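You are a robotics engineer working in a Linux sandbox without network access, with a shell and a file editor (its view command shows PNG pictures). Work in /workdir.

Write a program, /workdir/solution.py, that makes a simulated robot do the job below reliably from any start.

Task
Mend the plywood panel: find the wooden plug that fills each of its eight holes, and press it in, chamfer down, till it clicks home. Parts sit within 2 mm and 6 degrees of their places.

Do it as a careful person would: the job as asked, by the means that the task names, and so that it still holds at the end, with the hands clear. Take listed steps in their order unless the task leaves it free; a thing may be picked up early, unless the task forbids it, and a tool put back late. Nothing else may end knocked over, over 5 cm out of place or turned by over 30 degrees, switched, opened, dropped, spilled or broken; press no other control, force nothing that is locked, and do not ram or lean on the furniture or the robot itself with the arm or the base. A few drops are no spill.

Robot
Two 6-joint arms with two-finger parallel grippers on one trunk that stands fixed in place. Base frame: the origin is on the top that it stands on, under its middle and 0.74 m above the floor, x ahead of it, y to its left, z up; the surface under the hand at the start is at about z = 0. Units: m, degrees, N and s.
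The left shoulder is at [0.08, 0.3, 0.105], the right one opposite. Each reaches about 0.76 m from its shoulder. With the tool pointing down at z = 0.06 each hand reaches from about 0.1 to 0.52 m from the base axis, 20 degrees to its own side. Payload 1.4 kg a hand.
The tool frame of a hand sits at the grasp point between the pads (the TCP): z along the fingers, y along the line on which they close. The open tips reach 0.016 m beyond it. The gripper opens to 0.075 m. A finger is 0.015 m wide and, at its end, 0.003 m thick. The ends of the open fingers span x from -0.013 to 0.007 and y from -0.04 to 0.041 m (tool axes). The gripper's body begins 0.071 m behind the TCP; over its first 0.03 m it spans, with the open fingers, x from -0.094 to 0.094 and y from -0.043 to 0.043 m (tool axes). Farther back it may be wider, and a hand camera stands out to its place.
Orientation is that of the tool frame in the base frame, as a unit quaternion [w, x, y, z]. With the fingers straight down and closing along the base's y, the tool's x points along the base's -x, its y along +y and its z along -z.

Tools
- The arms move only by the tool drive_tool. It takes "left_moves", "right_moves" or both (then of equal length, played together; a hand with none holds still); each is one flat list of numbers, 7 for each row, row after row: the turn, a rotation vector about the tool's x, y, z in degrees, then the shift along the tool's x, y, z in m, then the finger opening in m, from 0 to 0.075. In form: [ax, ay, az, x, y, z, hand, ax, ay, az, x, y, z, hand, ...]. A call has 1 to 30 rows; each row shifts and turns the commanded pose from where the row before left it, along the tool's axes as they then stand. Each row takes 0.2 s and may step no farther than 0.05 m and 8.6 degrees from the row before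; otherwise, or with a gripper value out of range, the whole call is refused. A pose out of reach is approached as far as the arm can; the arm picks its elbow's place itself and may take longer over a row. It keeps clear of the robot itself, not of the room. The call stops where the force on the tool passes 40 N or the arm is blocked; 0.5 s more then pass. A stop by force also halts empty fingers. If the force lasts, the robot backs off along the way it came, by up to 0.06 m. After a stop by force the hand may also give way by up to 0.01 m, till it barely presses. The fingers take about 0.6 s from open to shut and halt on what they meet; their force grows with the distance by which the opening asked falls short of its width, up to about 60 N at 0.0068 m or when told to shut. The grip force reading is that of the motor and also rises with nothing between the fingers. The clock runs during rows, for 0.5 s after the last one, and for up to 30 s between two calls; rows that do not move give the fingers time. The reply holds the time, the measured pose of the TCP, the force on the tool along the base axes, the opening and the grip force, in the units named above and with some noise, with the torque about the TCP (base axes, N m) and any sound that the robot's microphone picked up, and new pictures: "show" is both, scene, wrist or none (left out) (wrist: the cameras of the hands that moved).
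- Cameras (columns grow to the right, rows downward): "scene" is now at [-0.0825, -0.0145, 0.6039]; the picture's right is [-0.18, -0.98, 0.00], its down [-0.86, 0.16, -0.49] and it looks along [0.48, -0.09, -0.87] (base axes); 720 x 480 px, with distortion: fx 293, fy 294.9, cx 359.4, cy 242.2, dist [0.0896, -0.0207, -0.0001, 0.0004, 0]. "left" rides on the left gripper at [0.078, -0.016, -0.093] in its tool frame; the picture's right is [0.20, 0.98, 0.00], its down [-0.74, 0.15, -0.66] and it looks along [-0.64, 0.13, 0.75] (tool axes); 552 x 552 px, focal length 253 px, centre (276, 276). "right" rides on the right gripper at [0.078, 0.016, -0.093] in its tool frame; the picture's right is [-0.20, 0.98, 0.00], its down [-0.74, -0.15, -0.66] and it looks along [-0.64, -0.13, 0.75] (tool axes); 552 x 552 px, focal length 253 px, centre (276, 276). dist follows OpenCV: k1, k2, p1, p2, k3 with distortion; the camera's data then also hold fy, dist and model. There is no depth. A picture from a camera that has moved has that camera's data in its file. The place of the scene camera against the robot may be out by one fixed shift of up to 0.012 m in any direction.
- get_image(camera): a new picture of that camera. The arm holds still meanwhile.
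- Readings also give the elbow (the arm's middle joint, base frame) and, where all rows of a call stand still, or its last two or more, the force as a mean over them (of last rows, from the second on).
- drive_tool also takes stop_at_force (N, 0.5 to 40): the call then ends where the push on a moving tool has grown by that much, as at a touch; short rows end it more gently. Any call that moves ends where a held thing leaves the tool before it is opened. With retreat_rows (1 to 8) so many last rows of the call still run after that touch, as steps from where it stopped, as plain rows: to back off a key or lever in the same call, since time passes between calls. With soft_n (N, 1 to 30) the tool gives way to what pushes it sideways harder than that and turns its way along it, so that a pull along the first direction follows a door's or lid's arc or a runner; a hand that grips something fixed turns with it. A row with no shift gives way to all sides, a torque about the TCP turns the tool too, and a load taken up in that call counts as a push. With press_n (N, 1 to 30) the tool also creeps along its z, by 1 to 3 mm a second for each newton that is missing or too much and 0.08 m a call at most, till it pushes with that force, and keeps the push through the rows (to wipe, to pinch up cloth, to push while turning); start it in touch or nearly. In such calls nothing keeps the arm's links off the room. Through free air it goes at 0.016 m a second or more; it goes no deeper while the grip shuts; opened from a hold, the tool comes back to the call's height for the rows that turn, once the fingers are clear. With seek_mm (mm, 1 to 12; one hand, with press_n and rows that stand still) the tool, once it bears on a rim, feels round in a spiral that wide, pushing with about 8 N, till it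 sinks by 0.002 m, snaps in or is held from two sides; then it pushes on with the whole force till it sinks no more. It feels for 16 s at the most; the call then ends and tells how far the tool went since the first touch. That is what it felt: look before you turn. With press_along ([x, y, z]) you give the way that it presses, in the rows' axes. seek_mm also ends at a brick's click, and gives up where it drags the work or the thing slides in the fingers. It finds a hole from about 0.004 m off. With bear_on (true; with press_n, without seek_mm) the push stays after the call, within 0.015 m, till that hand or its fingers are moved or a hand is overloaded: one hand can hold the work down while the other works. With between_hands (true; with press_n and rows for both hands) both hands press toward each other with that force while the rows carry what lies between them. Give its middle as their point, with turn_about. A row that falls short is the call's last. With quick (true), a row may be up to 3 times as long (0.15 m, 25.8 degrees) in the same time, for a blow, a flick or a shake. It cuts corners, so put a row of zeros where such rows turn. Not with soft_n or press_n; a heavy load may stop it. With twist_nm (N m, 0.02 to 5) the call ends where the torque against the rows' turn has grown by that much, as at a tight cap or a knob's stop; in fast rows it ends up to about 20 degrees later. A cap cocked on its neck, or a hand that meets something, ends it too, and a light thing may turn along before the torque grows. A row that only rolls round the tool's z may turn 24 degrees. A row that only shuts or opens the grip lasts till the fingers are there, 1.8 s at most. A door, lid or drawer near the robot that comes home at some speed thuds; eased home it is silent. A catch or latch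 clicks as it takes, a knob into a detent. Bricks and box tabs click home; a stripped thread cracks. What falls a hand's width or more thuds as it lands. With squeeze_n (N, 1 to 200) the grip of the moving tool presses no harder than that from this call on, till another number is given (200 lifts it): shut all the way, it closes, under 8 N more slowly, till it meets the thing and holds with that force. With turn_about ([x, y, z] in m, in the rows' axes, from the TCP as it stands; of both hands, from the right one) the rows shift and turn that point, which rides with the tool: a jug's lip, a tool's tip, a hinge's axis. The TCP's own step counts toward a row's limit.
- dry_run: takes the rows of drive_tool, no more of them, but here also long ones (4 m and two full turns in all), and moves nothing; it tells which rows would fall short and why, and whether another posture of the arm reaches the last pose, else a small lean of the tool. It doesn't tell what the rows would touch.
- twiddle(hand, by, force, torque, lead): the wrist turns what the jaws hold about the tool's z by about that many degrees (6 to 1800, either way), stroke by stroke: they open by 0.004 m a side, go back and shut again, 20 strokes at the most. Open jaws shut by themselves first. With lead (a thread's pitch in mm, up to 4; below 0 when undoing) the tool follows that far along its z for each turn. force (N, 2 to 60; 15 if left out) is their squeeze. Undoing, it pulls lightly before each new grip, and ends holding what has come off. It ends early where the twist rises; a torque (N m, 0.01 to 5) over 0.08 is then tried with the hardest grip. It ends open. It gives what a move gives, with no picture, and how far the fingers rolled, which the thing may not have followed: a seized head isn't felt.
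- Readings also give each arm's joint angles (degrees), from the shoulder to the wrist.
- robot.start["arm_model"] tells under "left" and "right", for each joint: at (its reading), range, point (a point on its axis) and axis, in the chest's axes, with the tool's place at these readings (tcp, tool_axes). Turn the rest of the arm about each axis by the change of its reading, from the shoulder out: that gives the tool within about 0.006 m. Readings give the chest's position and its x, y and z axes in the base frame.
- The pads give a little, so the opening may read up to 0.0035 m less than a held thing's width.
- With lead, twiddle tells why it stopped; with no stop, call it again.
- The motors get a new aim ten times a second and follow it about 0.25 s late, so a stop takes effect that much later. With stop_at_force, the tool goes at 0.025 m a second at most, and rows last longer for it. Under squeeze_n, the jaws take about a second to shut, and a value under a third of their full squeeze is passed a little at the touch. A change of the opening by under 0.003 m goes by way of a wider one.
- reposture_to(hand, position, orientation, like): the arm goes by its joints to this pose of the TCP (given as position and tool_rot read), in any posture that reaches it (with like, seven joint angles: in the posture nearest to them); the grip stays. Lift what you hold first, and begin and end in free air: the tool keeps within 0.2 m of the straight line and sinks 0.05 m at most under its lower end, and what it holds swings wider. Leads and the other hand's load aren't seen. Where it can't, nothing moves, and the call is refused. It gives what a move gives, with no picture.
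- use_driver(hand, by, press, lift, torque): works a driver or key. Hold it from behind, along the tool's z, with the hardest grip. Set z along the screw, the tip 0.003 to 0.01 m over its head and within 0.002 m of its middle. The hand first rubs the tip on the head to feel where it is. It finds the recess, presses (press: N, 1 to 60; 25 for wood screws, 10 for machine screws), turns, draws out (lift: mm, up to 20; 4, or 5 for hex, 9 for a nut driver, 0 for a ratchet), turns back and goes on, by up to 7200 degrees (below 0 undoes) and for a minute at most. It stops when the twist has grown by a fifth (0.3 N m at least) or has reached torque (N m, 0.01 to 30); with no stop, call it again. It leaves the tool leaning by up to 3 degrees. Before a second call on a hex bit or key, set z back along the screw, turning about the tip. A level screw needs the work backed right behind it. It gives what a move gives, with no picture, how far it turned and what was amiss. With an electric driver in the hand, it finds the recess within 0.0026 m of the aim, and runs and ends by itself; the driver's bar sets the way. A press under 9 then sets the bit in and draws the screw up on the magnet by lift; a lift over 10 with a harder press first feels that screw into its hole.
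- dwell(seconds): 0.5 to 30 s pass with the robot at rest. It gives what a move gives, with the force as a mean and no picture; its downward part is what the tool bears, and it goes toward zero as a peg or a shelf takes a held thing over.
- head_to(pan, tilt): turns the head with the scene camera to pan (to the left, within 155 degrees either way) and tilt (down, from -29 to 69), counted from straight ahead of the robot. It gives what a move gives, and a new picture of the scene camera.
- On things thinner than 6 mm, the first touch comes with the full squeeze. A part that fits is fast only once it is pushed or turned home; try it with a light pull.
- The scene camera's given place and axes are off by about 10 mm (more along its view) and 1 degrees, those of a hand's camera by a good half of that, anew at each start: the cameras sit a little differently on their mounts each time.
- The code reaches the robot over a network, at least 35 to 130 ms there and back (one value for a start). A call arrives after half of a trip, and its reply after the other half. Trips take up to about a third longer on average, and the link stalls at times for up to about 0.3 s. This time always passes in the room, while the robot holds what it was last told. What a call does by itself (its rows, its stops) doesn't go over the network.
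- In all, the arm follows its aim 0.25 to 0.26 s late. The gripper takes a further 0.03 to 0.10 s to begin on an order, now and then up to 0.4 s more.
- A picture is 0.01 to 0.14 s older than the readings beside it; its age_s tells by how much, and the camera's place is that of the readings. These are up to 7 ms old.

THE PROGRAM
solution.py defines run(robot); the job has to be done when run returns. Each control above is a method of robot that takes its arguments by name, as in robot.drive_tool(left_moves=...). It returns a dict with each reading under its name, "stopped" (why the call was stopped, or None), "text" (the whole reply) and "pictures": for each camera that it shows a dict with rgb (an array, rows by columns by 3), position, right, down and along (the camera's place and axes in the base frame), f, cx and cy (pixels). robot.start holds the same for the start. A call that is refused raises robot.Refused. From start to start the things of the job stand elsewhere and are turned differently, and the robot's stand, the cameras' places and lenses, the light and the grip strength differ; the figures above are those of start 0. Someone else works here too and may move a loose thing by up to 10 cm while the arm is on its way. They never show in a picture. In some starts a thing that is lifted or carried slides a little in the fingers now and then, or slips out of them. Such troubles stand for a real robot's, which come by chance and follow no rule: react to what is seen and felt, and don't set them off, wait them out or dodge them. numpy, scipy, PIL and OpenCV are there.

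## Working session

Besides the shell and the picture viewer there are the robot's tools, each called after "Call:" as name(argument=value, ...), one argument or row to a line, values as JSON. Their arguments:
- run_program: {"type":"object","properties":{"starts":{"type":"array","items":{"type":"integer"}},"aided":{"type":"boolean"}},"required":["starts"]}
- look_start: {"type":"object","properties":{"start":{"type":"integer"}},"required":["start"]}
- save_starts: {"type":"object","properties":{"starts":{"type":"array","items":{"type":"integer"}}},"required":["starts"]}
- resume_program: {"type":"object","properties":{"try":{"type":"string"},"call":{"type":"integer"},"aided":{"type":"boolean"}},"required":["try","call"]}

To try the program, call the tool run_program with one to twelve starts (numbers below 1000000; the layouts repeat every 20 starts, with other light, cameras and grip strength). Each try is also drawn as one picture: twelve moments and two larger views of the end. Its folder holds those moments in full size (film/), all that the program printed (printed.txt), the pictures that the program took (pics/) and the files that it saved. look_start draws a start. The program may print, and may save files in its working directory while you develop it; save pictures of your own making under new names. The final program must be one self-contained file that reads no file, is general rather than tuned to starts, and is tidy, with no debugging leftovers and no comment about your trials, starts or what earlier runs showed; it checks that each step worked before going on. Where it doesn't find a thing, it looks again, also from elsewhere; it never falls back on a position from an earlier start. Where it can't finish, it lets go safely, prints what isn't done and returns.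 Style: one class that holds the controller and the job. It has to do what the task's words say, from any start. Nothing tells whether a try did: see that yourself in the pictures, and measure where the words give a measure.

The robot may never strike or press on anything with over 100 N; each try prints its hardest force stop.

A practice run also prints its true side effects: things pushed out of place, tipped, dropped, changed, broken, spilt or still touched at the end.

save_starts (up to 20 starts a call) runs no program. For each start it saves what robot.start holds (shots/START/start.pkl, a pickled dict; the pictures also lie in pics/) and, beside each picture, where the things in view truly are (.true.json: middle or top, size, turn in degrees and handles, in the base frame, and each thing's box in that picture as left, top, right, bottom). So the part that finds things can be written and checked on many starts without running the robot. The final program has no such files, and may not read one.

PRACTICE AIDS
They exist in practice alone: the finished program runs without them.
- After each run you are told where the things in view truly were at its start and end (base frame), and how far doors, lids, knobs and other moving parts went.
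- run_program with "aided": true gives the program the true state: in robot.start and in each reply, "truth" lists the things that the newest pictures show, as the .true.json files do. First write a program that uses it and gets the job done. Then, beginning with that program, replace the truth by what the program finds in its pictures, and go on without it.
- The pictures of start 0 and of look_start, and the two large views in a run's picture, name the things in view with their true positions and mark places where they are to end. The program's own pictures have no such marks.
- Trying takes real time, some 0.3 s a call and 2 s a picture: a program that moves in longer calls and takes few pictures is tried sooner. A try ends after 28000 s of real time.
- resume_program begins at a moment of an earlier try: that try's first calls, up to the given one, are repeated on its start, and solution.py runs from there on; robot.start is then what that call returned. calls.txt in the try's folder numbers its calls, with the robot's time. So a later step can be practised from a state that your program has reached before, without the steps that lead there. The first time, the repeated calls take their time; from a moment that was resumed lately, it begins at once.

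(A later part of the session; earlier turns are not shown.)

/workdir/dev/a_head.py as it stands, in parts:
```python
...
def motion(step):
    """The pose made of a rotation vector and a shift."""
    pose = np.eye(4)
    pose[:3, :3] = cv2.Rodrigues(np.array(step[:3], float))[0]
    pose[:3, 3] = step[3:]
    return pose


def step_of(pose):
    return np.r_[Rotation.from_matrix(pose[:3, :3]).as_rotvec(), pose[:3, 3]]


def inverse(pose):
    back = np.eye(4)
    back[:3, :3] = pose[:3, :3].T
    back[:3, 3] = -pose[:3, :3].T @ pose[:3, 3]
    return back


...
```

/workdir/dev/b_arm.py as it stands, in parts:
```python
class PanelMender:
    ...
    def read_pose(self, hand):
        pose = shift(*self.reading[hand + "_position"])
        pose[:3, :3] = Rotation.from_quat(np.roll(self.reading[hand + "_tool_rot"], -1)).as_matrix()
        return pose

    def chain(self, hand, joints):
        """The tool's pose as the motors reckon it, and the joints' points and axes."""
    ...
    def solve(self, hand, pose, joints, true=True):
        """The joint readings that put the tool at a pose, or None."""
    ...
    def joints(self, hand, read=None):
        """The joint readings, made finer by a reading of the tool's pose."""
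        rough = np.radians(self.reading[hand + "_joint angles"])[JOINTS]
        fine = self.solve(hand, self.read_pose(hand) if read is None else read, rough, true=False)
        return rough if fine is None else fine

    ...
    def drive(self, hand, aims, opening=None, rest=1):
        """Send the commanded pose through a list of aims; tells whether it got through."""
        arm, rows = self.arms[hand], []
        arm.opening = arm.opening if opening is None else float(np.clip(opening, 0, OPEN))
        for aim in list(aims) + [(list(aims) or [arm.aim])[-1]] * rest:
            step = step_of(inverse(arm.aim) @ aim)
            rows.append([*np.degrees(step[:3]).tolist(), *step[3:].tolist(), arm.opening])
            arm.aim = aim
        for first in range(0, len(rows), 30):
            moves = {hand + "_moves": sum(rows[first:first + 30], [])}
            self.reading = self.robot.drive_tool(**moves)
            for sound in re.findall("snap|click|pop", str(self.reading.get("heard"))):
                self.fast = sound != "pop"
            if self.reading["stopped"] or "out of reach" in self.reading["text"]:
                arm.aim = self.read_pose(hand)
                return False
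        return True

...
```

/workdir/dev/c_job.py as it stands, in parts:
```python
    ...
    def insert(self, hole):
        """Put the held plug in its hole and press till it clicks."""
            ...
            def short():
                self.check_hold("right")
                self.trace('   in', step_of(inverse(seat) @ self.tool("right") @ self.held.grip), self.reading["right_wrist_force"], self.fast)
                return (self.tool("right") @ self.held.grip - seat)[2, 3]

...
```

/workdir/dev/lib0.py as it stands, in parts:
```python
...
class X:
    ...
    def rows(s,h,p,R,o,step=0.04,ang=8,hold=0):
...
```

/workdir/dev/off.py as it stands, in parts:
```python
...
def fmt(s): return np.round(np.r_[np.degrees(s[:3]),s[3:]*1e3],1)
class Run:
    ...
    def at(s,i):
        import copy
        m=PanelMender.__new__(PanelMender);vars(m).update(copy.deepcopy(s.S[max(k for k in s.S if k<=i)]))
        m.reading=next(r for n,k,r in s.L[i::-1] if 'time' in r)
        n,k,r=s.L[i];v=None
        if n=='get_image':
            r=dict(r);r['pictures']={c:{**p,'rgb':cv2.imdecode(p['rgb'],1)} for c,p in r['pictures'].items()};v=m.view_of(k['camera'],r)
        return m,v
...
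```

```bash
cd /workdir; grep -v blob runs/013*/dbg.txt | cut -c1-190 | head -150
```

```text
20 42s holes 10 [['r', 20.6, 20.6], ['r', 40.5, 40.5], ['r', 25.6, 25.6], ['b', 82.8, 28.4], ['o', 46.6, 20.8], ['b', 58.7, 18.6], ['r', 30.6, 30.6], ['o', 62.4, 30.7]]
21 42s watch [0.2933 0.1286] 0
36 80s watch [0.1443 0.031 ] 0
38 84s watch [ 0.2734 -0.6767] 0
41 92s watch [0.1451 0.1272] 0
44 100s ===== round hole of 26 by 26 mm 1
55 134s TROUBLE the plug for the round hole of 26 by 26 mm could not be placed for sure
55 134s ===== boat hole of 59 by 19 mm 1
57 137s plan right True 0.1951 [0.23   0.0464 0.0186] 71.6439
61 144s down [-0.1 -0.1 -0.1 -0.1  0.2 -0. ]
62 145s shut 0.0165 0.0186
         truth [([0.214, 0.048, 0.054], 0, -108.0)] [0.2293 0.0456 0.0616]
64 147s grip [ 1.7  0.2  0.4  0.4 -0.7  0.7] 0.96 [-0.2 -0.  -0.3  0.5 -0.4  0.5] 0.93
         truth [([0.298, -0.223, 0.057], 1, -96.0)] [ 0.3124 -0.2254  0.0642]
66 150s grip [ 0.6 -0.2  0.1 -0.1  0.   0.3] 0.96 [ 0.5 -0.1  0.2 -0.2  0.   0.4] 0.92
66 150s panel [ 0.2  0.1 -0.1  0.3  1.2 -0. ] 1.0 341 1.0 38
71 155s    in [ 0.1 -0.  -0.  -0.4  0.1  8.8] [0.3, 0.2, -1.2] False
72 157s    in [-0.5 -0.3  0.  -0.2 -0.3 -0.3] [0.5, 0.7, 4.3] False
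72 157s    in [-0.5 -0.3  0.  -0.2 -0.3 -0.3] [0.5, 0.7, 4.3] False
73 160s    in [-0.5 -0.3 -0.  -0.1 -0.4 -0.6] [2.2, 1.2, 10.4] False
81       >>  snap 
81 170s   top [ 0.  -0.3 -0.3  0.3 -0.   7.7] [0.4, 1.8, 7.3] True
83 173s ===== round hole of 26 by 26 mm 2
89 188s plan right True 0.0 [0.1549 0.0274 0.0197] 62.6053
94 194s down [-0.  -0.   0.   0.  -0.2 -0.1]
95 196s shut 0.0234 0.0256
         truth [([0.14, 0.029, 0.055], 0, -94.0)] [0.1544 0.0272 0.0633]
97 198s grip [-0.6 -0.9  0.   0.3 -0.2  0.1] 0.98 [-0.6 -1.   0.   0.3 -0.2 -0. ] 0.97
         truth [([0.384, -0.437, 0.056], 1, 157.0)] [ 0.3953 -0.4384  0.0636]
99 202s grip [-0.   2.  -0.   0.1  0.2  0.4] 0.92 [ 0.2  2.7 -0.  -0.1  0.1  0.8] 0.92
99 202s panel [ 0.  -0.   0.2 -1.3 -0.2  0. ] 0.99 233 0.98 47
102 206s    in [ 0.1 -0.3 -0.2 -0.1 -0.1  9.7] [0.6, -0.5, -0.5] False
103 208s    in [ 0.3 -0.8 -0.4  0.5 -0.1  0.4] [1.0, -0.2, 2.3] False
103 208s    in [ 0.3 -0.8 -0.4  0.5 -0.1  0.4] [1.0, -0.2, 2.3] False
104       >>  snap 
104 210s    in [ 0.2 -0.7 -0.3  0.3  0.5 -0.7] [3.8, -2.7, 7.3] True
108 215s ===== oval hole of 62 by 31 mm 1
111 221s plan left False 11.6438 [0.1552 0.1253 0.0162] -87.1008
117 228s down [ 0.   0.2  0.2  1.2 -0.3  1.2]
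118 230s shut 0.0292 0.0307
         truth [([0.139, 0.127, 0.059], 0, -87.0)] [0.1543 0.1283 0.062 ]
120 231s grip [-0.1 -0.8 -0.4 -0.7  0.3  0.1] 0.98 [-0.1 -0.8 -0.4 -0.7  0.3  0. ] 0.98
         truth [([0.129, 0.08, 0.104], 10, -68.0)] [0.1437 0.0827 0.1073]
122 233s spots 398
122 233s relay to [0.142  0.1014 0.02  ] -120.0
130 245s ===== oval hole of 62 by 31 mm 2
133 256s plan right True 0.436 [0.1415 0.0978 0.0194] 60.9508
137 260s down [-0.  -0.1 -0.   0.2 -0.4 -0.3]
138 262s shut 0.0291 0.0307
         truth [([0.127, 0.099, 0.054], 0, -118.0)] [0.1428 0.0968 0.0624]
140 264s grip [-0.6 -0.   0.2  0.8 -0.1 -0.3] 0.93 [-0.5 -0.1  0.2  0.9 -0.2 -0.4] 0.93
         truth [([0.286, -0.436, 0.057], 0, 85.0)] [ 0.2985 -0.438   0.0639]
142 269s grip [ 0.6  0.4 -0.6 -0.1 -0.4  0.3] 0.87 [ 0.6  0.6 -0.6 -0.2 -0.4  0.5] 0.85
142 269s panel [ 0.1  0.  -0.2  1.1  0.6 -0.4] 1.0 68 1.0 26
144 272s    in [ 0.2 -0.   0.1  0.2  0.5  9.7] [0.1, 0.0, 1.0] False
145 274s    in [ 0.4 -0.   0.1 -0.6  0.1  3.5] [-0.2, 0.1, 7.8] False
146 279s    in [ 0.3  0.1  0.6 -1.   0.4  2.9] [1.3, -1.7, 4.2] False
147 284s    in [ 0.4  0.4  0.9 -1.2  0.6  2.2] [0.7, -1.9, 4.1] False
148 288s    in [ 0.4  0.7  1.  -1.3  0.7  1.2] [0.8, -2.0, 2.9] False
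149       >>  snap 
149 290s    in [ 0.5  0.6  1.  -1.   0.5 -0.8] [1.1, -2.6, 9.4] True
153 295s ===== boat hole of 83 by 28 mm 1
155 298s plan right False 20.6233 [ 0.2765 -0.6763  0.0187] -84.9918
158 302s down [-0.   0.1  0.1  0.  -0.4  0.8]
159 303s shut 0.0264 0.0284
         truth [([0.264, -0.673, 0.057], 1, -84.0)] [ 0.2754 -0.6758  0.0641]
161 305s grip [ 1.2 -0.3  0.2 -1.4 -0.8  0.2] 0.87 [ 1.1 -0.2  0.3 -1.5 -0.8  0.4] 0.87
         truth [([0.243, -0.641, 0.105], 1, -60.0)] [ 0.2544 -0.6424  0.1122]
163 307s spots 29
163 307s relay to [ 0.2994 -0.6302  0.02  ] -60.0
170 317s ===== boat hole of 83 by 28 mm 2
172 319s plan right True 0.0968 [ 0.2978 -0.6302  0.0187] -58.0957
176 324s down [ 0.  -0.1 -0.   0.4  0.1 -0.2]
177 325s shut 0.0261 0.0284
         truth [([0.288, -0.629, 0.055], 0, -58.0)] [ 0.298  -0.63    0.0625]
179 326s grip [ 0.7  0.   0.   0.6 -0.8 -0.1] 0.9 [ 0.7 -0.1 -0.1  0.7 -0.9 -0.3] 0.86
         truth [([0.423, -0.346, 0.057], 1, -95.0)] [ 0.4348 -0.3487  0.0632]
181 330s grip [ 0.9  0.2  0.4 -0.2  0.2  0.8] 0.88 [ 0.7  0.5  0.4 -0.4  0.2  1.3] 0.9
181 330s panel [ 0.   0.   0.  -1.  -1.1 -0.1] 1.0 157 1.0 28
186 335s    in [-0.   0.1  0.   0.1  0.7  8.6] [-0.2, 0.0, -0.3] False
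187 337s    in [0.3 0.3 0.2 0.  0.8 4.4] [1.8, -0.1, 7.1] False
188 342s    in [ 0.4  0.3  0.8 -0.4  0.5  4.3] [1.4, -1.6, 2.8] False
189 346s    in [ 0.6  0.4  1.3 -0.9  0.7  4.3] [1.9, -1.5, 2.6] False
190 351s    in [ 0.4  0.7  1.9 -0.8  0.5  4.3] [2.4, -0.4, 2.6] False
190 351s    in [ 0.4  0.7  1.9 -0.8  0.5  4.3] [2.4, -0.4, 2.6] False
         truth [([0.422, -0.347, 0.056], 2, -95.0)] [ 0.4339 -0.3483  0.0637]
193 354s grip [ 0.3  0.7 -0.  -0.2  0.   0.4] 0.92 [ 0.2  0.9 -0.  -0.3  0.1  0.7] 0.92
193 354s panel [-0.   0.   0.1 -0.4 -0.2  0.2] 1.0 155 1.0 27
198 359s    in [-0.  -0.1 -0.1 -0.2 -0.5  7.4] [5.2, -0.7, -0.7] False
199 361s    in [ 0.8 -0.1 -0.1 -0.5  0.2  3.8] [1.0, -1.6, 5.5] False
200 366s    in [ 1.1 -0.1  0.3 -1.   1.   4. ] [1.7, -1.5, 2.7] False
201 370s    in [ 1.   0.   1.  -0.7  1.2  4.3] [0.2, -0.8, 3.5] False
202 375s    in [ 0.7  0.1  1.6 -0.7  1.2  4.2] [1.4, -0.4, 2.8] False
202 375s    in [ 0.7  0.1  1.6 -0.7  1.2  4.2] [1.4, -0.4, 2.8] False
         truth [([0.423, -0.346, 0.058], 2, -95.0)] [ 0.4349 -0.348   0.0657]
205 377s grip [ 0.3 -0.4  0.1  0.  -0.   0. ] 0.9 [ 0.6 -1.9  0.4  0.3 -0.2 -1. ] 0.83
205 377s panel [ 0.   0.  -0.1  0.7 -0.1  0.2] 1.0 155 1.0 26
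210 382s    in [-0.2  0.2 -0.1  0.1  0.2  8.2] [0.1, -0.3, -0.9] False
211 385s    in [1.2 0.2 0.1 0.5 2.7 6.1] [1.5, -0.3, 4.9] False
212 390s    in [ 1.5  0.6  0.3 -0.4  4.9  6.3] [0.2, -0.1, 2.2] False
213 394s    in [ 2.2  0.9  0.3 -1.2  7.3  6.3] [1.9, -0.4, 2.9] False
214 399s    in [ 2.5  1.   0.5 -1.5  9.5  6.3] [1.6, -0.8, 2.6] False
214 399s    in [ 2.5  1.   0.5 -1.5  9.5  6.3] [1.6, -0.8, 2.6] False
214 399s TROUBLE the plug does not enter the boat hole of 83 by 28 mm
223 413s ===== boat hole of 83 by 28 mm 3
225 414s plan right True 0.0951 [ 0.2964 -0.6304  0.0187] -58.2003
230 420s down [0.  0.3 0.  0.2 0.2 0.7]
231 421s shut 0.0266 0.0284
         truth [([0.286, -0.63, 0.057], 0, -58.0)] [ 0.2971 -0.63    0.0643]
233 423s grip [ 1.  -0.5  0.3  0.7 -0.7 -0.1] 0.73 [ 1.1 -0.7  0.3  0.8 -0.7 -0. ] 0.77
         truth [([0.422, -0.347, 0.057], 1, -95.0)] [ 0.4338 -0.349   0.0642]
235 426s grip [ 0.9  0.5  0.1 -0.1  0.   0.5] 0.92 [ 0.9  0.8  0.1 -0.2  0.1  0.8] 0.92
235 426s panel [ 0.1  0.1  0.1 -1.1  0.   0.8] 1.0 153 1.0 28
240 431s    in [-0.2 -0.2 -0.1  0.4 -0.4  8.3] [1.7, -0.3, 0.7] False
241 434s    in [ 0.5 -0.2 -0.3  0.6  0.7  2.8] [1.0, -0.9, 5.1] False
242 438s    in [0.4 0.  0.4 0.5 1.3 3.1] [1.0, -0.5, 3.2] False
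243 443s    in [0.2 0.3 1.  0.6 1.1 3.2] [-0.4, -0.2, 3.6] False
244 447s    in [-0.2  0.7  1.5  0.4  0.6  3.4] [2.1, -1.1, 3.6] False
244 447s    in [-0.2  0.7  1.5  0.4  0.6  3.4] [2.1, -1.1, 3.6] False
         truth [([0.422, -0.346, 0.056], 2, -95.0)] [ 0.434  -0.348   0.0635]
247 450s grip [ 0.6  0.1  0.1 -0.1 -0.   0.1] 0.94 [ 0.5  0.2  0.1 -0.1 -0.   0.2] 0.94
247 450s panel [0.  0.  0.  0.4 0.3 0. ] 1.0 154 1.0 26
252 455s    in [-0.1 -0.2 -0.  -0.3 -0.1  8.9] [-0.4, 0.0, -0.3] False
253 458s    in [ 0.5 -0.1 -0.   0.4  1.3  4.6] [0.7, -0.3, 3.2] False
254 462s    in [0.5 0.3 0.6 0.6 1.  4.1] [2.0, -0.2, 3.6] False
255 467s    in [0.  0.8 1.1 0.3 0.7 4. ] [1.4, -0.6, 2.6] False
256 471s    in [-0.4  1.2  1.7 -0.   0.7  4. ] [2.5, -1.8, 2.9] False
256 471s    in [-0.4  1.2  1.7 -0.   0.7  4. ] [2.5, -1.8, 2.9] False
         truth [([0.422, -0.347, 0.055], 3, -95.0)] [ 0.4342 -0.3491  0.0627]
259 474s grip [ 0.4 -0.   0.1  0.  -0.   0.1] 0.89 [ 0.4 -0.   0.   0.  -0.   0.1] 0.89
259 474s panel [ 0.  -0.  -0.   0.3  0.1  0.3] 1.0 156 1.0 28
264 479s    in [-0.1 -0.2 -0.1 -0.7 -0.3  8. ] [1.6, -1.1, 1.1] False
265 481s    in [ 0.5 -0.2  0.2 -0.7 -0.   3.2] [2.6, -0.5, 5.1] False
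266 486s    in [ 0.5  0.1  0.9 -0.1  0.6  3.5] [1.8, -0.3, 3.1] False
267 491s    in [0.2 0.7 1.4 0.  0.4 3.8] [1.2, -1.1, 4.0] False
268 495s    in [ 0.1  0.9  1.8 -0.2  0.6  3.8] [0.2, -0.7, 2.8] False
268 495s    in [ 0.1  0.9  1.8 -0.2  0.6  3.8] [0.2, -0.7, 2.8] False
268 495s TROUBLE the plug does not enter the boat hole of 83 by 28 mm
278 510s ===== boat hole of 83 by 28 mm 4
280 511s plan right True 0.1031 [ 0.2957 -0.6317  0.0189] -58.7124
286 518s down [-0.1 -0.2  0.  -0.6 -0.2 -0.1]
287 519s shut 0.0265 0.0284
         truth [([0.286, -0.632, 0.058], 0, -59.0)] [ 0.2966 -0.6328  0.0649]
289 521s grip [ 1.2 -0.6  0.2  0.2 -0.7 -0.1] 0.83 [ 1.2 -0.8  0.2  0.3 -0.7 -0.2] 0.86
         truth [([0.422, -0.348, 0.055], 1, -95.0)] [ 0.4337 -0.3493  0.0628]
291 524s grip [ 0.8  0.8 -0.1  0.2 -0.   0.2] 0.92 [ 0.7  1.3 -0.2 -0.2  0.   0.8] 0.92
291 524s panel [-0.1  0.   0.  -0.6 -0.7  0.3] 1.0 151 1.0 29
296 529s    in [-0.3 -0.2 -0.1  0.2 -0.7  7.1] [0.7, -0.5, -0.7] False
297 532s    in [ 0.3 -0.3 -0.1  0.1  0.8  3.1] [4.1, -0.8, 5.2] False
298 536s    in [ 0.2 -0.1  0.5  0.2  1.6  3.3] [1.2, -0.9, 3.9] False
```

```bash
cd /workdir && f=runs/013_start1/dbg.txt; grep -n "=====\|snap\|pop\|TROUBLE" $f | cut -c1-110 | tail -52; sed -n 1,22p $f | cut -c1-170; n=$(grep -n "===== round hole of 40" $f | sed -n 2p | cut -d: -f1); sed -n "$n,+26p" $f | cut -c1-150; n=$(grep -n "===== oval hole of 47" $f | sed -n 2p | cut -d: -f1); sed -n "$n,+26p" $f | cut -c1-150
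```

```text
20:44 100s ===== round hole of 26 by 26 mm 1
38:55 134s TROUBLE the plug for the round hole of 26 by 26 mm could not be placed for sure
39:55 134s ===== boat hole of 59 by 19 mm 1
56:81       >>  snap 
58:83 173s ===== round hole of 26 by 26 mm 2
79:104       >>  snap 
81:108 215s ===== oval hole of 62 by 31 mm 1
93:130 245s ===== oval hole of 62 by 31 mm 2
108:149       >>  snap 
110:153 295s ===== boat hole of 83 by 28 mm 1
121:170 317s ===== boat hole of 83 by 28 mm 2
156:214 399s TROUBLE the plug does not enter the boat hole of 83 by 28 mm
157:223 413s ===== boat hole of 83 by 28 mm 3
192:268 495s TROUBLE the plug does not enter the boat hole of 83 by 28 mm
193:278 510s ===== boat hole of 83 by 28 mm 4
228:324 593s TROUBLE the plug does not enter the boat hole of 83 by 28 mm
229:334 608s ===== round hole of 31 by 31 mm 1
249:367       >>  snap 
251:369 659s ===== round hole of 21 by 21 mm 1
266:393       >>  snap 
268:395 700s ===== round hole of 40 by 40 mm 1
278:417 729s ===== round hole of 40 by 40 mm 2
312:461 817s TROUBLE the plug does not enter the round hole of 40 by 40 mm
313:470 831s ===== round hole of 40 by 40 mm 3
347:512 911s TROUBLE the plug does not enter the round hole of 40 by 40 mm
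348:521 925s ===== round hole of 40 by 40 mm 4
382:561 1004s TROUBLE the plug does not enter the round hole of 40 by 40 mm
383:570 1018s ===== oval hole of 47 by 21 mm 1
393:592 1052s ===== oval hole of 47 by 21 mm 2
412:625 1106s ===== oval hole of 47 by 21 mm 3
446:668 1185s TROUBLE the plug does not enter the oval hole of 47 by 21 mm
447:676 1196s ===== oval hole of 47 by 21 mm 4
481:719 1274s TROUBLE the plug does not enter the oval hole of 47 by 21 mm
482:721 1276s ===== boat hole of 83 by 28 mm 5
517:761 1358s TROUBLE the plug does not enter the boat hole of 83 by 28 mm
518:770 1372s ===== boat hole of 83 by 28 mm 6
552:812 1451s TROUBLE the plug does not enter the boat hole of 83 by 28 mm
553:821 1465s ===== boat hole of 83 by 28 mm 7
570:851       >>  snap 
572:853 1516s ===== round hole of 40 by 40 mm 5
606:894 1598s TROUBLE the plug does not enter the round hole of 40 by 40 mm
607:903 1612s ===== round hole of 40 by 40 mm 6
641:947 1693s TROUBLE the plug does not enter the round hole of 40 by 40 mm
642:956 1707s ===== round hole of 40 by 40 mm 7
676:1000 1788s TROUBLE the plug does not enter the round hole of 40 by 40 mm
677:1010 1804s ===== round hole of 40 by 40 mm 8
711:1056 1886s TROUBLE the plug does not enter the round hole of 40 by 40 mm
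712:1064 1900s ===== oval hole of 47 by 21 mm 5
745:1123 1970s TROUBLE the plug for the oval hole of 47 by 21 mm was not found
746:1123 1970s ===== oval hole of 47 by 21 mm 8
779:1182 2043s TROUBLE the plug for the oval hole of 47 by 21 mm was not found
20 42s holes 10 [['r', 20.6, 20.6], ['r', 40.5, 40.5], ['r', 25.6, 25.6], ['b', 82.8, 28.4], ['o', 46.6, 20.8], ['b', 58.7, 18.6], ['r', 30.6, 30.6], ['o', 62.4, 30.7]]
21 42s watch [0.2933 0.1286] 0
36 80s blob [0.224 0.055] [[59, 0.09, 0.98, 16.5], [47, 0.25, 0.28, 19.2]]
36 80s blob [0.297 0.126] [[40, 0.05, 0.96, 19.0], [47, 0.74, 0.27, 19.0]]
36 80s blob [0.229 0.14 ] [[21, 0.05, 0.98, 19.5], [26, 0.31, 0.31, 19.7]]
36 80s watch [0.1443 0.031 ] 0
38 84s blob [0.152 0.033] [[26, 0.1, 0.95, 19.1], [31, 0.14, 0.37, 19.6]]
38 84s blob [0.221 0.051] [[59, 0.15, 1.0, 17.5], [62, 0.23, 0.25, 19.3]]
38 84s blob [0.227 0.137] [[21, 0.05, 0.97, 18.6], [26, 0.17, 0.28, 19.8]]
38 84s watch [ 0.2734 -0.6767] 0
41 92s blob [ 0.344 -0.721] [[47, 0.15, 0.95, 19.0], [40, 0.24, 0.29, 19.2]]
41 92s blob [ 0.276 -0.672] [[83, 0.09, 0.96, 17.9], [62, 0.36, 0.33, 18.9]]
41 92s blob [ 0.351 -0.628] [[31, 0.05, 0.96, 19.1], [26, 0.47, 0.37, 20.3]]
41 92s watch [0.1451 0.1272] 0
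44 100s blob [0.15  0.038] [[26, 0.15, 0.98, 19.0], [31, 0.17, 0.37, 19.8]]
44 100s blob [0.219 0.057] [[59, 0.23, 0.93, 17.6], [62, 0.13, 0.29, 19.1]]
44 100s blob [0.153 0.127] [[62, 0.09, 0.94, 15.2], [40, 0.58, 0.2, 20.1]]
44 100s blob [0.291 0.128] [[40, 0.09, 0.91, 18.7], [62, 0.25, 0.36, 21.0]]
44 100s blob [0.224 0.141] [[21, 0.15, 0.91, 18.7], [26, 0.17, 0.08, 20.2]]
44 100s ===== round hole of 26 by 26 mm 1
47 111s blob [0.154 0.025] [[26, 0.07, 0.97, 19.5], [31, 0.14, 0.35, 19.8]]
47 111s blob [0.157 0.118] [[62, 0.1, 0.98, 19.4], [47, 1.3, 0.38, 18.8]]
417 729s ===== round hole of 40 by 40 mm 2
420 737s blob [0.267 0.046] [[40, 0.04, 0.98, 19.5], [47, 0.74, 0.2, 18.7]]
420 737s plan right True 0.0 [0.2688 0.0477 0.0195] 45.0579
424 742s down [-0.1 -0.  -0.1 -0.1  0.5  1. ]
425 744s shut 0.0386 0.0405
         truth [([0.254, 0.05, 0.054], 0, -58.0)] [0.2693 0.0463 0.062 ]
427 745s grip [-0.6 -0.6  0.   1.1 -0.2 -0.3] 0.99 [-0.5 -0.7  0.   1.1 -0.2 -0.4] 0.99
         truth [([0.409, -0.224, 0.054], 1, -93.0)] [ 0.4221 -0.226   0.062 ]
429 748s grip [-0.2  1.9  0.  -0.4 -0.   1.2] 0.89 [ 0.6  2.4  0.  -0.7 -0.2  1.6] 0.88
429 748s panel [ 0.   0.1  0.2 -0.7 -0.5  0.1] 1.0 185 1.0 37
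433 753s    in [ 0.1 -0.2 -0.   0.3 -0.4  9.7] [-1.0, -0.6, -1.1] False
434 755s    in [-0.1 -0.6 -0.   2.2 -0.6  6.5] [4.6, 0.1, 7.6] False
435 760s    in [ 0.1 -0.6  0.2  1.9 -1.4  6.8] [0.1, 0.8, 3.2] False
436 765s    in [ 0.5 -0.6  0.6  1.6 -1.5  7. ] [-1.2, 0.1, 2.6] False
437 769s    in [ 1.1 -0.8  0.5  1.5 -1.5  7.1] [2.3, 0.0, 3.3] False
437 769s    in [ 1.1 -0.8  0.5  1.5 -1.5  7.1] [2.3, 0.0, 3.3] False
         truth [([0.412, -0.223, 0.054], 2, -92.0)] [ 0.4244 -0.2253  0.0632]
440 772s grip [ 0.3  0.5  0.  -0.2 -0.   0.3] 0.92 [ 0.3  0.6 -0.  -0.2 -0.   0.4] 0.93
440 772s panel [ 0.   0.   0.1 -1.  -0.5 -0.1] 1.0 190 1.0 41
445 777s    in [-0.1  0.  -0.1  0.1 -0.4  9.4] [-1.4, -0.4, -0.7] False
446 779s    in [-0.2 -0.8 -0.2  2.1 -1.   6.7] [2.3, 0.3, 4.8] False
447 784s    in [-0.  -0.8  0.1  1.8 -1.4  6.8] [-2.8, -0.4, 1.2] False
448 789s    in [ 0.3 -0.7  0.3  1.6 -1.4  6.7] [-2.4, -0.5, 3.0] False
449 793s    in [ 0.9 -1.   0.3  1.5 -1.6  6.8] [0.4, 0.4, 1.6] False
449 793s    in [ 0.9 -1.   0.3  1.5 -1.6  6.8] [0.4, 0.4, 1.6] False
         truth [([0.412, -0.222, 0.056], 2, -92.0)] [ 0.4238 -0.2245  0.0645]
452 796s grip [ 0.7 -0.2 -0.  -0.1 -0.2  0.1] 0.93 [ 0.5 -0.1  0.  -0.1 -0.1  0.1] 0.93
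592 1052s ===== oval hole of 47 by 21 mm 2
594 1053s blob [ 0.255 -0.669] [[47, 0.1, 0.99, 18.8]]
594 1053s blob [ 0.294 -0.632] [[83, 0.04, 1.0, 19.3]]
594 1053s plan right True 0.7029 [ 0.2542 -0.6712  0.0188] 89.5311
598 1058s down [ 0.   0.2 -0.  -0.2  0.2  0. ]
599 1059s shut 0.0185 0.0208
         truth [([0.243, -0.668, 0.054], 0, 90.0)] [ 0.2529 -0.669   0.061 ]
601 1061s grip [ 0.5 -0.3 -0.8 -0.1 -0.8  0.5] 0.94 [ 0.5 -0.2 -0.8 -0.2 -0.8  0.7] 0.94
         truth [([0.443, -0.142, 0.055], 0, -94.0)] [ 0.4572 -0.1444  0.0626]
603 1066s grip [-0.5 -0.3  0.3 -0.4  0.4  0.6] 0.9 [-0.5 -0.2  0.4 -0.5  0.4  0.8] 0.9
603 1066s panel [ 0.1  0.1 -0.2  0.6  0.2  0.2] 0.92 119 0.89 28
608 1072s    in [ 0.3  0.4  0.1 -0.7  0.6  8. ] [-2.7, -1.1, -1.5] False
609 1074s    in [-0.2 -0.1  0.2  0.4 -0.3  2.9] [5.1, 2.1, 5.0] False
610 1079s    in [-0.7 -0.6  0.6 -0.7 -0.8  2.5] [0.9, -0.1, 2.1] False
611 1083s    in [-0.9 -1.3  1.1 -1.1 -0.9  2.3] [-0.5, -0.7, 1.3] False
612 1088s    in [-1.3 -2.   1.3 -1.  -0.8  2.5] [-3.2, 0.2, 1.9] False
613 1090s    in [-1.3 -2.   1.3 -1.  -0.7  2.2] [2.7, 2.7, 7.1] False
622 1101s   top [ 0.9 -0.   0.2  0.5 -0.8  4.6] [1.7, 2.0, 6.1] False
623 1103s   top [ 1.3  0.   0.2  1.  -1.3  5.2] [3.7, 3.0, 11.0] False
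625 1106s ===== oval hole of 47 by 21 mm 3
627 1108s loose [ 3.2 -0.9  2.3  0.9 -0.3  0.3] 0.9452
627 1108s plan right True 1.6283 [ 0.4574 -0.1424  0.034 ] 86.7556
632 1113s down [-0.1  0.   0.   0.7 -0.5  0.8]
633 1114s shut 0.0193 0.0208
         truth [([0.443, -0.141, 0.054], 2, -93.0)] [ 0.4566 -0.1439  0.0608]
635 1116s grip [-0.4  0.4 -0.6  0.1 -0.2  1.4] 0.94 [-0.5  0.9 -0.7 -0.2 -0.1  2. ] 0.92
         truth [([0.443, -0.141, 0.057], 2, -95.0)] [ 0.4569 -0.1442  0.0646]
```

```bash
cd /workdir && grep -B3 -A1 ">>  snap" runs/013*/dbg.txt | grep " in \| top" | cut -c1-100 | tail -14; ls -la runs/013*/*.pkl; cat > dev/t11.py <<'E'
import sys;sys.path.insert(0,'dev')
from off import *
R=Run('013');m,_=R.at(20);h='right'
m.reading=R.L[0][2];aim=m.read_pose(h);q0=m.joints(h);rows=[]
for i,(n,k,r) in enumerate(R.L[:600]):
    if n!='drive_tool' or h+'_moves' not in k: continue
    for row in np.array(k[h+'_moves']).reshape(-1,7): aim=aim@motion(np.r_[np.radians(row[:3]),row[3:6]])
    m.reading=r;q=m.joints(h);c=m.solve(h,aim,q,true=False)
    rows.append((i,np.degrees(q-q0),np.degrees(c-q),len(k[h+'_moves'])//7,r[h+'_wrist_force'][2],np.degrees(q)));q0=q
pickle.dump(rows,open('/tmp/rows.pkl','wb'))
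for i,d,e,n,f,q in rows:
    if 428<i<448 or 182<=i<189: print(i,n,np.round(d,2),np.round(e,2),f)
import matplotlib;matplotlib.use('Agg');import matplotlib.pyplot as P
fig,ax=P.subplots(2,3,figsize=(13,7))
A=[r for r in rows if abs(r[4])<2]
for j in range(6):
    a=ax.flat[j];a.scatter([np.clip(r[1][j],-2,2) for r in A],[r[2][j] for r in A],c=[r[3]==1 for r in A],s=8);a.set_ylim(-1,1);a.grid()
P.savefig('z.png')
E
python dev/t11.py
```

```text
148 288s    in [ 0.4  0.7  1.  -1.3  0.7  1.2] [0.8, -2.0, 2.9] False
149 290s    in [ 0.5  0.6  1.  -1.   0.5 -0.8] [1.1, -2.6, 9.4] True
357 643s    in [ 0.3 -0.1  0.3 -0.2  0.2  0.5] [2.2, 0.5, 4.1] False
357 643s    in [ 0.3 -0.1  0.3 -0.2  0.2  0.5] [2.2, 0.5, 4.1] False
358 645s    in [ 0.4 -0.1  0.5 -0.3  0.5  0.2] [3.3, 1.3, 10.8] False
367 657s   top [-0.  -0.3 -0.  -0.5  0.2  7.6] [3.4, 1.6, 7.2] True
384 685s    in [ 0.2  0.2 -0.2 -0.7  0.2  0.8] [1.8, -0.6, 5.7] False
384 685s    in [ 0.2  0.2 -0.2 -0.7  0.2  0.8] [1.8, -0.6, 5.7] False
385 687s    in [ 0.2  0.1 -0.2 -0.7  0.1  0.6] [4.0, 2.0, 13.4] False
393 697s   top [-0.1 -0.1  0.1 -1.  -0.3  7.9] [1.4, -0.9, 6.4] True
842 1498s    in [1.3 0.9 1.2 0.5 0.5 2.3] [1.6, -0.1, 2.7] False
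843 1500s    in [1.6 1.  1.3 0.2 0.6 1.4] [3.2, -0.9, 8.9] False
850 1510s   top [-0.4  0.4 -0.  -0.9  0.7  4.9] [3.2, -2.6, 7.3] False
851 1512s   top [-1.   0.6 -0.  -0.8  0.3  8.8] [0.4, -0.7, 8.9] True
-rw-r--r-- 1 agent agent 80907132 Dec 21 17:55 runs/013_start1/log.pkl
-rw-r--r-- 1 agent agent  1260749 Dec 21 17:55 runs/013_start1/states.pkl
182 4 [ 0.18  0.1   3.81 -3.98  0.29  0.52] [-0.08  0.43  0.27 -0.28 -0.06  0.02] 0.3
183 1 [-0.12  0.32  0.53 -0.35 -0.07  0.29] [-0.03  0.47 -0.03 -0.17 -0.04 -0.24] -1.1
184 1 [ 0.09  0.16 -0.05 -0.01 -0.06 -0.08] [-0.08  0.4  -0.2  -0.11  0.03 -0.39] -0.1
185 1 [ 0.02  0.21 -0.4   0.1   0.08 -0.3 ] [-0.15  0.15  0.02 -0.14  0.02 -0.25] -1.2
186 1 [-0.12 -0.03  0.08 -0.11 -0.09  0.04] [-0.09 -0.04  0.11 -0.05  0.11 -0.19] -0.3
187 10 [-0.08 -0.04  1.04 -1.28 -0.21 -0.25] [-0.01  0.8   1.48 -1.98  0.32  0.05] 7.1
188 20 [ 0.06 -0.11  0.19 -0.23 -0.01 -0.59] [-0.06  0.42  0.75 -1.02  0.01  0.59] 2.8
430 4 [-0.11 -1.12  6.24 -6.94 -0.57 -0.46] [-0.16 -1.31  2.07 -1.24 -0.24 -0.29] 1.1
431 1 [ 0.05 -0.82  1.02 -0.77 -0.12  0.06] [-0.11 -1.03  1.55 -0.84 -0.33 -0.35] 0.2
432 1 [ 0.04  0.09 -0.12  0.15 -0.11 -0.07] [-0.09 -0.96  1.32 -0.72 -0.32 -0.32] -1.3
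433 1 [-0.07 -0.03 -0.19 -0.01 -0.11 -0.06] [ 0.   -0.86  1.26 -0.58 -0.22 -0.25] -1.1
434 10 [ 0.07  0.09  0.56 -1.11  0.11  0.08] [-0.07 -0.25  3.21 -2.67 -0.32 -0.33] 7.6
435 20 [-0.18  0.08 -0.2   0.25 -0.22 -0.41] [-0.11 -0.48  2.62 -2.26  0.23  0.12] 3.2
436 20 [-0.17 -0.06  0.04  0.04 -0.45 -0.54] [-0.12 -0.35  2.39 -2.06  0.46  0.25] 2.6
437 20 [-0.26 -0.13  0.15 -0.11 -0.57 -0.15] [-0.03 -0.28  2.28 -1.9   0.58 -0.14] 3.3
438 4 [-0.08  0.04 -5.05  5.47 -0.1   0.01] [-0.21 -1.48  1.48 -0.44  0.11 -0.3 ] -1.4
439 2 [ 0.3   0.03 -0.04  0.08  1.02  0.57] [ 0.16 -1.16  2.09 -0.81  0.36  0.05] -0.3
441 4 [ 0.3  -0.12  4.08 -4.44  0.44  0.32] [ 0.12 -1.02  2.7  -1.68  0.15 -0.02] 0.5
442 1 [ 0.32 -0.07  1.23 -0.83 -0.12  0.2 ] [ 0.14 -1.22  2.48 -1.62  0.39  0.01] 0.6
443 1 [ 0.2  -0.35  0.55 -0.56  0.45  0.22] [ 0.01 -1.11  1.93 -1.13  0.16 -0.15] 1.5
444 1 [-0.07 -0.06  0.06 -0.   -0.11 -0.07] [-0.02 -0.99  1.41 -0.73  0.11 -0.21] -3.3
445 1 [-0.09  0.19 -0.67  0.48  0.    0.02] [ 0.03 -1.08  1.57 -0.8   0.05 -0.29] -0.7
446 10 [-0.02 -0.24  0.88 -1.45 -0.01 -0.01] [ 0.05 -0.12  3.17 -2.55  0.06 -0.28] 4.8
447 20 [-0.14 -0.06  0.06  0.01 -0.22 -0.36] [-0.15 -0.34  2.35 -2.01  0.23  0.07] 1.2Traceback (most recent call last):
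  File "/workdir/dev/t11.py", line 13, in <module>
    import matplotlib;matplotlib.use('Agg');import matplotlib.pyplot as P
    ^^^^^^^^^^^^^^^^^
ModuleNotFoundError: No module named 'matplotlib'
```

```bash
cd /workdir && cat > dev/t11.py <<'E'
import sys;sys.path.insert(0,'dev')
from off import *
R=Run('013');m,_=R.at(20);h='right'
m.reading=R.L[0][2];aim=m.read_pose(h);q0=m.joints(h);rows=[]
for i,(n,k,r) in enumerate(R.L[:1100]):
    if n!='drive_tool' or h+'_moves' not in k: continue
    for row in np.array(k[h+'_moves']).reshape(-1,7): aim=aim@motion(np.r_[np.radians(row[:3]),row[3:6]])
    m.reading=r;q=m.joints(h);T,p,a=m.chain(h,q)
    J=np.r_[a.T,np.cross(a,T[:3,3]-p).T];w=np.r_[r[h+'_moment'],r.get(h+'_mean force',r[h+'_wrist_force'])]
    rows.append((i,q-q0,aim,q,len(k[h+'_moves'])//7,-J.T@w,w,J,T));q0=q
def err(x,r): 
    D=motion(x)@r[2]@inverse(r[8]);s=step_of(D);dp=(motion(x)@r[2])[:3,3]-r[8][:3,3]
    return np.linalg.solve(r[7],np.r_[s[:3],dp])
for lo,hi in ((0,150),(150,330),(330,420),(420,570),(570,720)):
    S=[r for r in rows if lo<=r[0]<hi]
    def res(x): return np.concatenate([np.degrees(err(x[:6],r)-r[5]/x[6:]) for r in S])
    s=least_squares(res,np.r_[np.zeros(6),np.full(6,50.)],x_scale=np.r_[np.full(6,.01),np.full(6,10)],loss='soft_l1',f_scale=0.2)
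    print(lo,fmt(s.x[:6]),np.round(s.x[6:],1),np.round(np.std(s.fun.reshape(-1,6),0),2))
    F=[r for r in S if abs(r[6][5])<2]
    for j in range(6):
        print('   j',j,' '.join('%s %.2f±%.2f'%(nm,np.mean(v),np.std(v)) for nm,v in [(nm,[r[5][j] for r in F if a<np.degrees(r[1][j])<b]) for nm,a,b in (('--',-99,-1),('-',-1,-.15),('0',-.15,.15),('+',.15,1),('++',1,99))] if len(v)>1)) if lo==150 else 0
E
python dev/t11.py
```

```text
0 [0.  0.  0.  0.  0.  0.9] [7.8880e+02 2.1620e+02 1.1730e+02 2.5735e+08 2.9620e+02 9.2900e+01] [0.14 0.4  0.38 0.7  0.21 0.22]
150 [ 0.1  0.1 -0.1  1.3  0.9  3.4] [4.5620e+02 2.9810e+02 1.4630e+02 3.0480e+08 8.0550e+02 1.0705e+08] [0.12 0.33 0.44 0.59 0.2  0.3 ]
   j 0 -- -0.03±0.23 - -0.25±0.20 0 0.04±0.17 + 0.13±0.27 ++ 0.16±0.19
   j 1 -- 0.27±0.18 - -0.07±0.40 0 0.06±0.39 + -0.07±0.32 ++ -0.39±0.28
   j 2 -- -0.50±0.39 - -0.51±0.61 0 0.08±0.58 + 0.33±0.87 ++ 0.38±0.87
   j 3 -- 0.29±0.64 - 0.19±0.74 0 0.06±0.43 + -0.26±0.28 ++ -0.22±0.37
   j 4 -- 0.06±0.11 - -0.01±0.06 0 -0.00±0.08 + -0.02±0.10 ++ -0.04±0.04
   j 5 -- -0.02±0.02 - -0.04±0.05 0 -0.00±0.06 + 0.03±0.10 ++ -0.09±0.07
330 [ 0.1 -0.1 -0.1  3.2  2.7  2.9] [1.8900e+02 2.1480e+02 1.4950e+02 5.6596e+08 3.8620e+02 1.2162e+08] [0.13 0.3  0.4  0.8  0.16 0.18]
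420 [ 0.   0.  -0.1  5.2  1.4  3.6] [3.4665e+07 1.8430e+02 3.0800e+02 1.2418e+08 7.9900e+01 3.8000e+01] [0.15 0.35 0.5  0.61 0.23 0.27]
570 [ 0.2 -0.1 -0.   7.8  2.3  4. ] [2.9690e+02 2.8120e+02 2.2360e+02 2.1664e+08 1.1650e+02 1.3890e+08] [0.13 0.41 0.5  0.61 0.22 0.21]
```

```bash
cd /workdir && cat >> dev/t11.py <<'E'
print('diffs')
E=[np.degrees(err(np.zeros(6),r)) for r in rows]
idx=[i for i in range(1,len(rows)) if np.abs(np.degrees(rows[i][1])).max()<4]
for j in range(6):
    A=np.array([[-(rows[i][7][:3,j]@rows[i][6][:3]-rows[i-1][7][:3,j]@rows[i-1][6][:3]),-(rows[i][7][3:,j]@rows[i][6][3:]-rows[i-1][7][3:,j]@rows[i-1][6][3:]),np.tanh(np.degrees(rows[i][1][j])/0.15)-np.tanh(np.degrees(rows[i-1][1][j])/0.15)] for i in idx]);b=np.array([E[i][j]-E[i-1][j] for i in idx])
    c=np.linalg.lstsq(A,b,rcond=None)[0];print(j,np.round(c,2),'deg/Nm',b.std().round(2),(A@c-b).std().round(2),A.std(0).round(2))
for i in idx:
    if rows[i][4]==10 and rows[i][6][5]>4 and rows[i][0]<520: print(rows[i][0],np.round(E[i]-E[i-1],2),np.round(rows[i][5],2),np.round(rows[i][6],2))
E
python dev/t11.py | sed -n '/diffs/,$p'
```

```text
diffs
0 [-0.01  0.02  0.01] deg/Nm 0.11 0.11 [0.04 0.26 0.82]
1 [1.41 0.25 0.06] deg/Nm 0.42 0.33 [0.05 1.13 0.91]
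2 [1.32 0.26 0.07] deg/Nm 0.62 0.48 [0.05 1.49 0.97]
3 [ 1.2  -0.07  0.19] deg/Nm 0.73 0.68 [0.05 0.89 1.02]
4 [ 0.69  0.17 -0.04] deg/Nm 0.18 0.18 [0.04 0.12 0.85]
5 [ 2.05 -0.2  -0.06] deg/Nm 0.22 0.2 [0.04 0.11 0.83]
81 [ 0.18  0.82  1.12 -1.73  0.07  0.18] [-0.26  1.92  1.93 -0.1  -0.08  0.  ] [0.05 0.02 0.01 0.31 1.15 8.26]
145 [-0.03  0.95  1.12 -1.94  0.09  0.05] [ 0.01  1.91  1.74 -0.16  0.25 -0.04] [-0.07  0.02 -0.03  0.45 -0.16  7.78]
187 [ 0.08  0.79  1.43 -1.95  0.21  0.25] [ 0.41  2.37  2.2   0.45  0.14 -0.12] [-0.05  0.02 -0.03  2.46 -1.34  6.51]
199 [ 0.02  1.21  0.99 -1.4   0.16  0.03] [ 0.3   2.05  1.96  0.39  0.08 -0.13] [-0.09  0.09 -0.03  2.4  -1.01  5.78]
211 [ 0.09  1.35  1.13 -1.12  0.19  0.25] [ 0.18  2.05  1.65  0.22  0.15 -0.05] [-0.07 -0.06 -0.01  1.11 -0.6   5.56]
241 [ 0.05  1.01  0.85 -1.13  0.07 -0.11] [ 0.1   2.01  1.7   0.2   0.14 -0.05] [-0.1   0.06  0.01  1.58 -0.48  5.72]
253 [ 0.15  0.71  1.51 -1.69  0.18  0.16] [ 0.07  1.34  0.76 -0.21  0.12  0.03] [-0.02  0.01  0.   -0.39 -0.14  4.01]
265 [ 0.04  1.04  0.95 -1.36  0.11  0.37] [ 0.37  2.13  2.17  0.56  0.09 -0.14] [-0.08  0.05 -0.02  3.06 -1.32  5.77]
297 [-0.06  0.88  1.4  -1.61 -0.02 -0.06] [ 0.31  2.34  2.48  0.71  0.18 -0.16] [-0.04  0.06 -0.01  3.76 -1.26  6.34]
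309 [-0.15  0.64  1.56 -1.72  0.1   0.26] [ 0.43  2.38  2.25  0.48  0.14 -0.11] [-0.01  0.03 -0.01  2.7  -1.47  6.55]
321 [-0.02  0.93  1.34 -1.51 -0.09  0.06] [ 0.32  1.88  1.86  0.44  0.05 -0.07] [-0.06  0.06  0.03  2.43 -1.26  5.18]
367 [-0.14  0.54  1.36 -1.68 -0.07 -0.03] [ 0.06  2.54  2.66  0.48 -0.01 -0.01] [-0.05  0.01  0.01  3.56  2.    7.92]
384 [ 0.04  0.39  1.11 -1.74  0.1  -0.19] [-0.29  1.61  1.54 -0.1   0.09 -0.02] [-0.09  0.05  0.03  1.24  0.88  6.46]
393 [-0.    0.55  1.2  -1.64  0.01 -0.  ] [ 0.14  1.65  1.45 -0.15 -0.05  0.03] [ 0.03 -0.04  0.01  0.72 -0.64  6.42]
434 [-0.07  0.53  2.05 -2.12 -0.11 -0.08] [-0.02  2.74  2.72  0.76 -0.09  0.03] [-0.04 -0.08  0.    4.27  0.97  7.14]
446 [ 0.02  0.88  1.69 -1.77  0.    0.01] [-0.1   2.18  2.12  0.58 -0.05  0.04] [-0.03 -0.1   0.02  3.04  0.88  5.61]
458 [ 0.08  0.71  1.93 -2.52  0.11  0.09] [-0.01  2.86  2.93  0.8  -0.04  0.05] [0.03 0.01 0.   4.88 1.08 7.63]
487 [ 0.02  0.75  1.35 -1.99 -0.    0.13] [-0.15  2.58  2.76  0.82  0.04  0.05] [0.01 0.04 0.02 4.86 1.43 6.89]
497 [ 0.01  0.9   1.71 -2.03 -0.11 -0.11] [-0.15  2.64  2.11  0.2  -0.06  0.  ] [-0.07 -0.07  0.01  1.98  0.81  7.3 ]
509 [-0.12  0.97  1.1  -1.95  0.01 -0.23] [-0.06  2.32  2.02  0.29  0.03 -0.03] [ 0.01  0.01 -0.03  2.51  0.8   6.45]
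```

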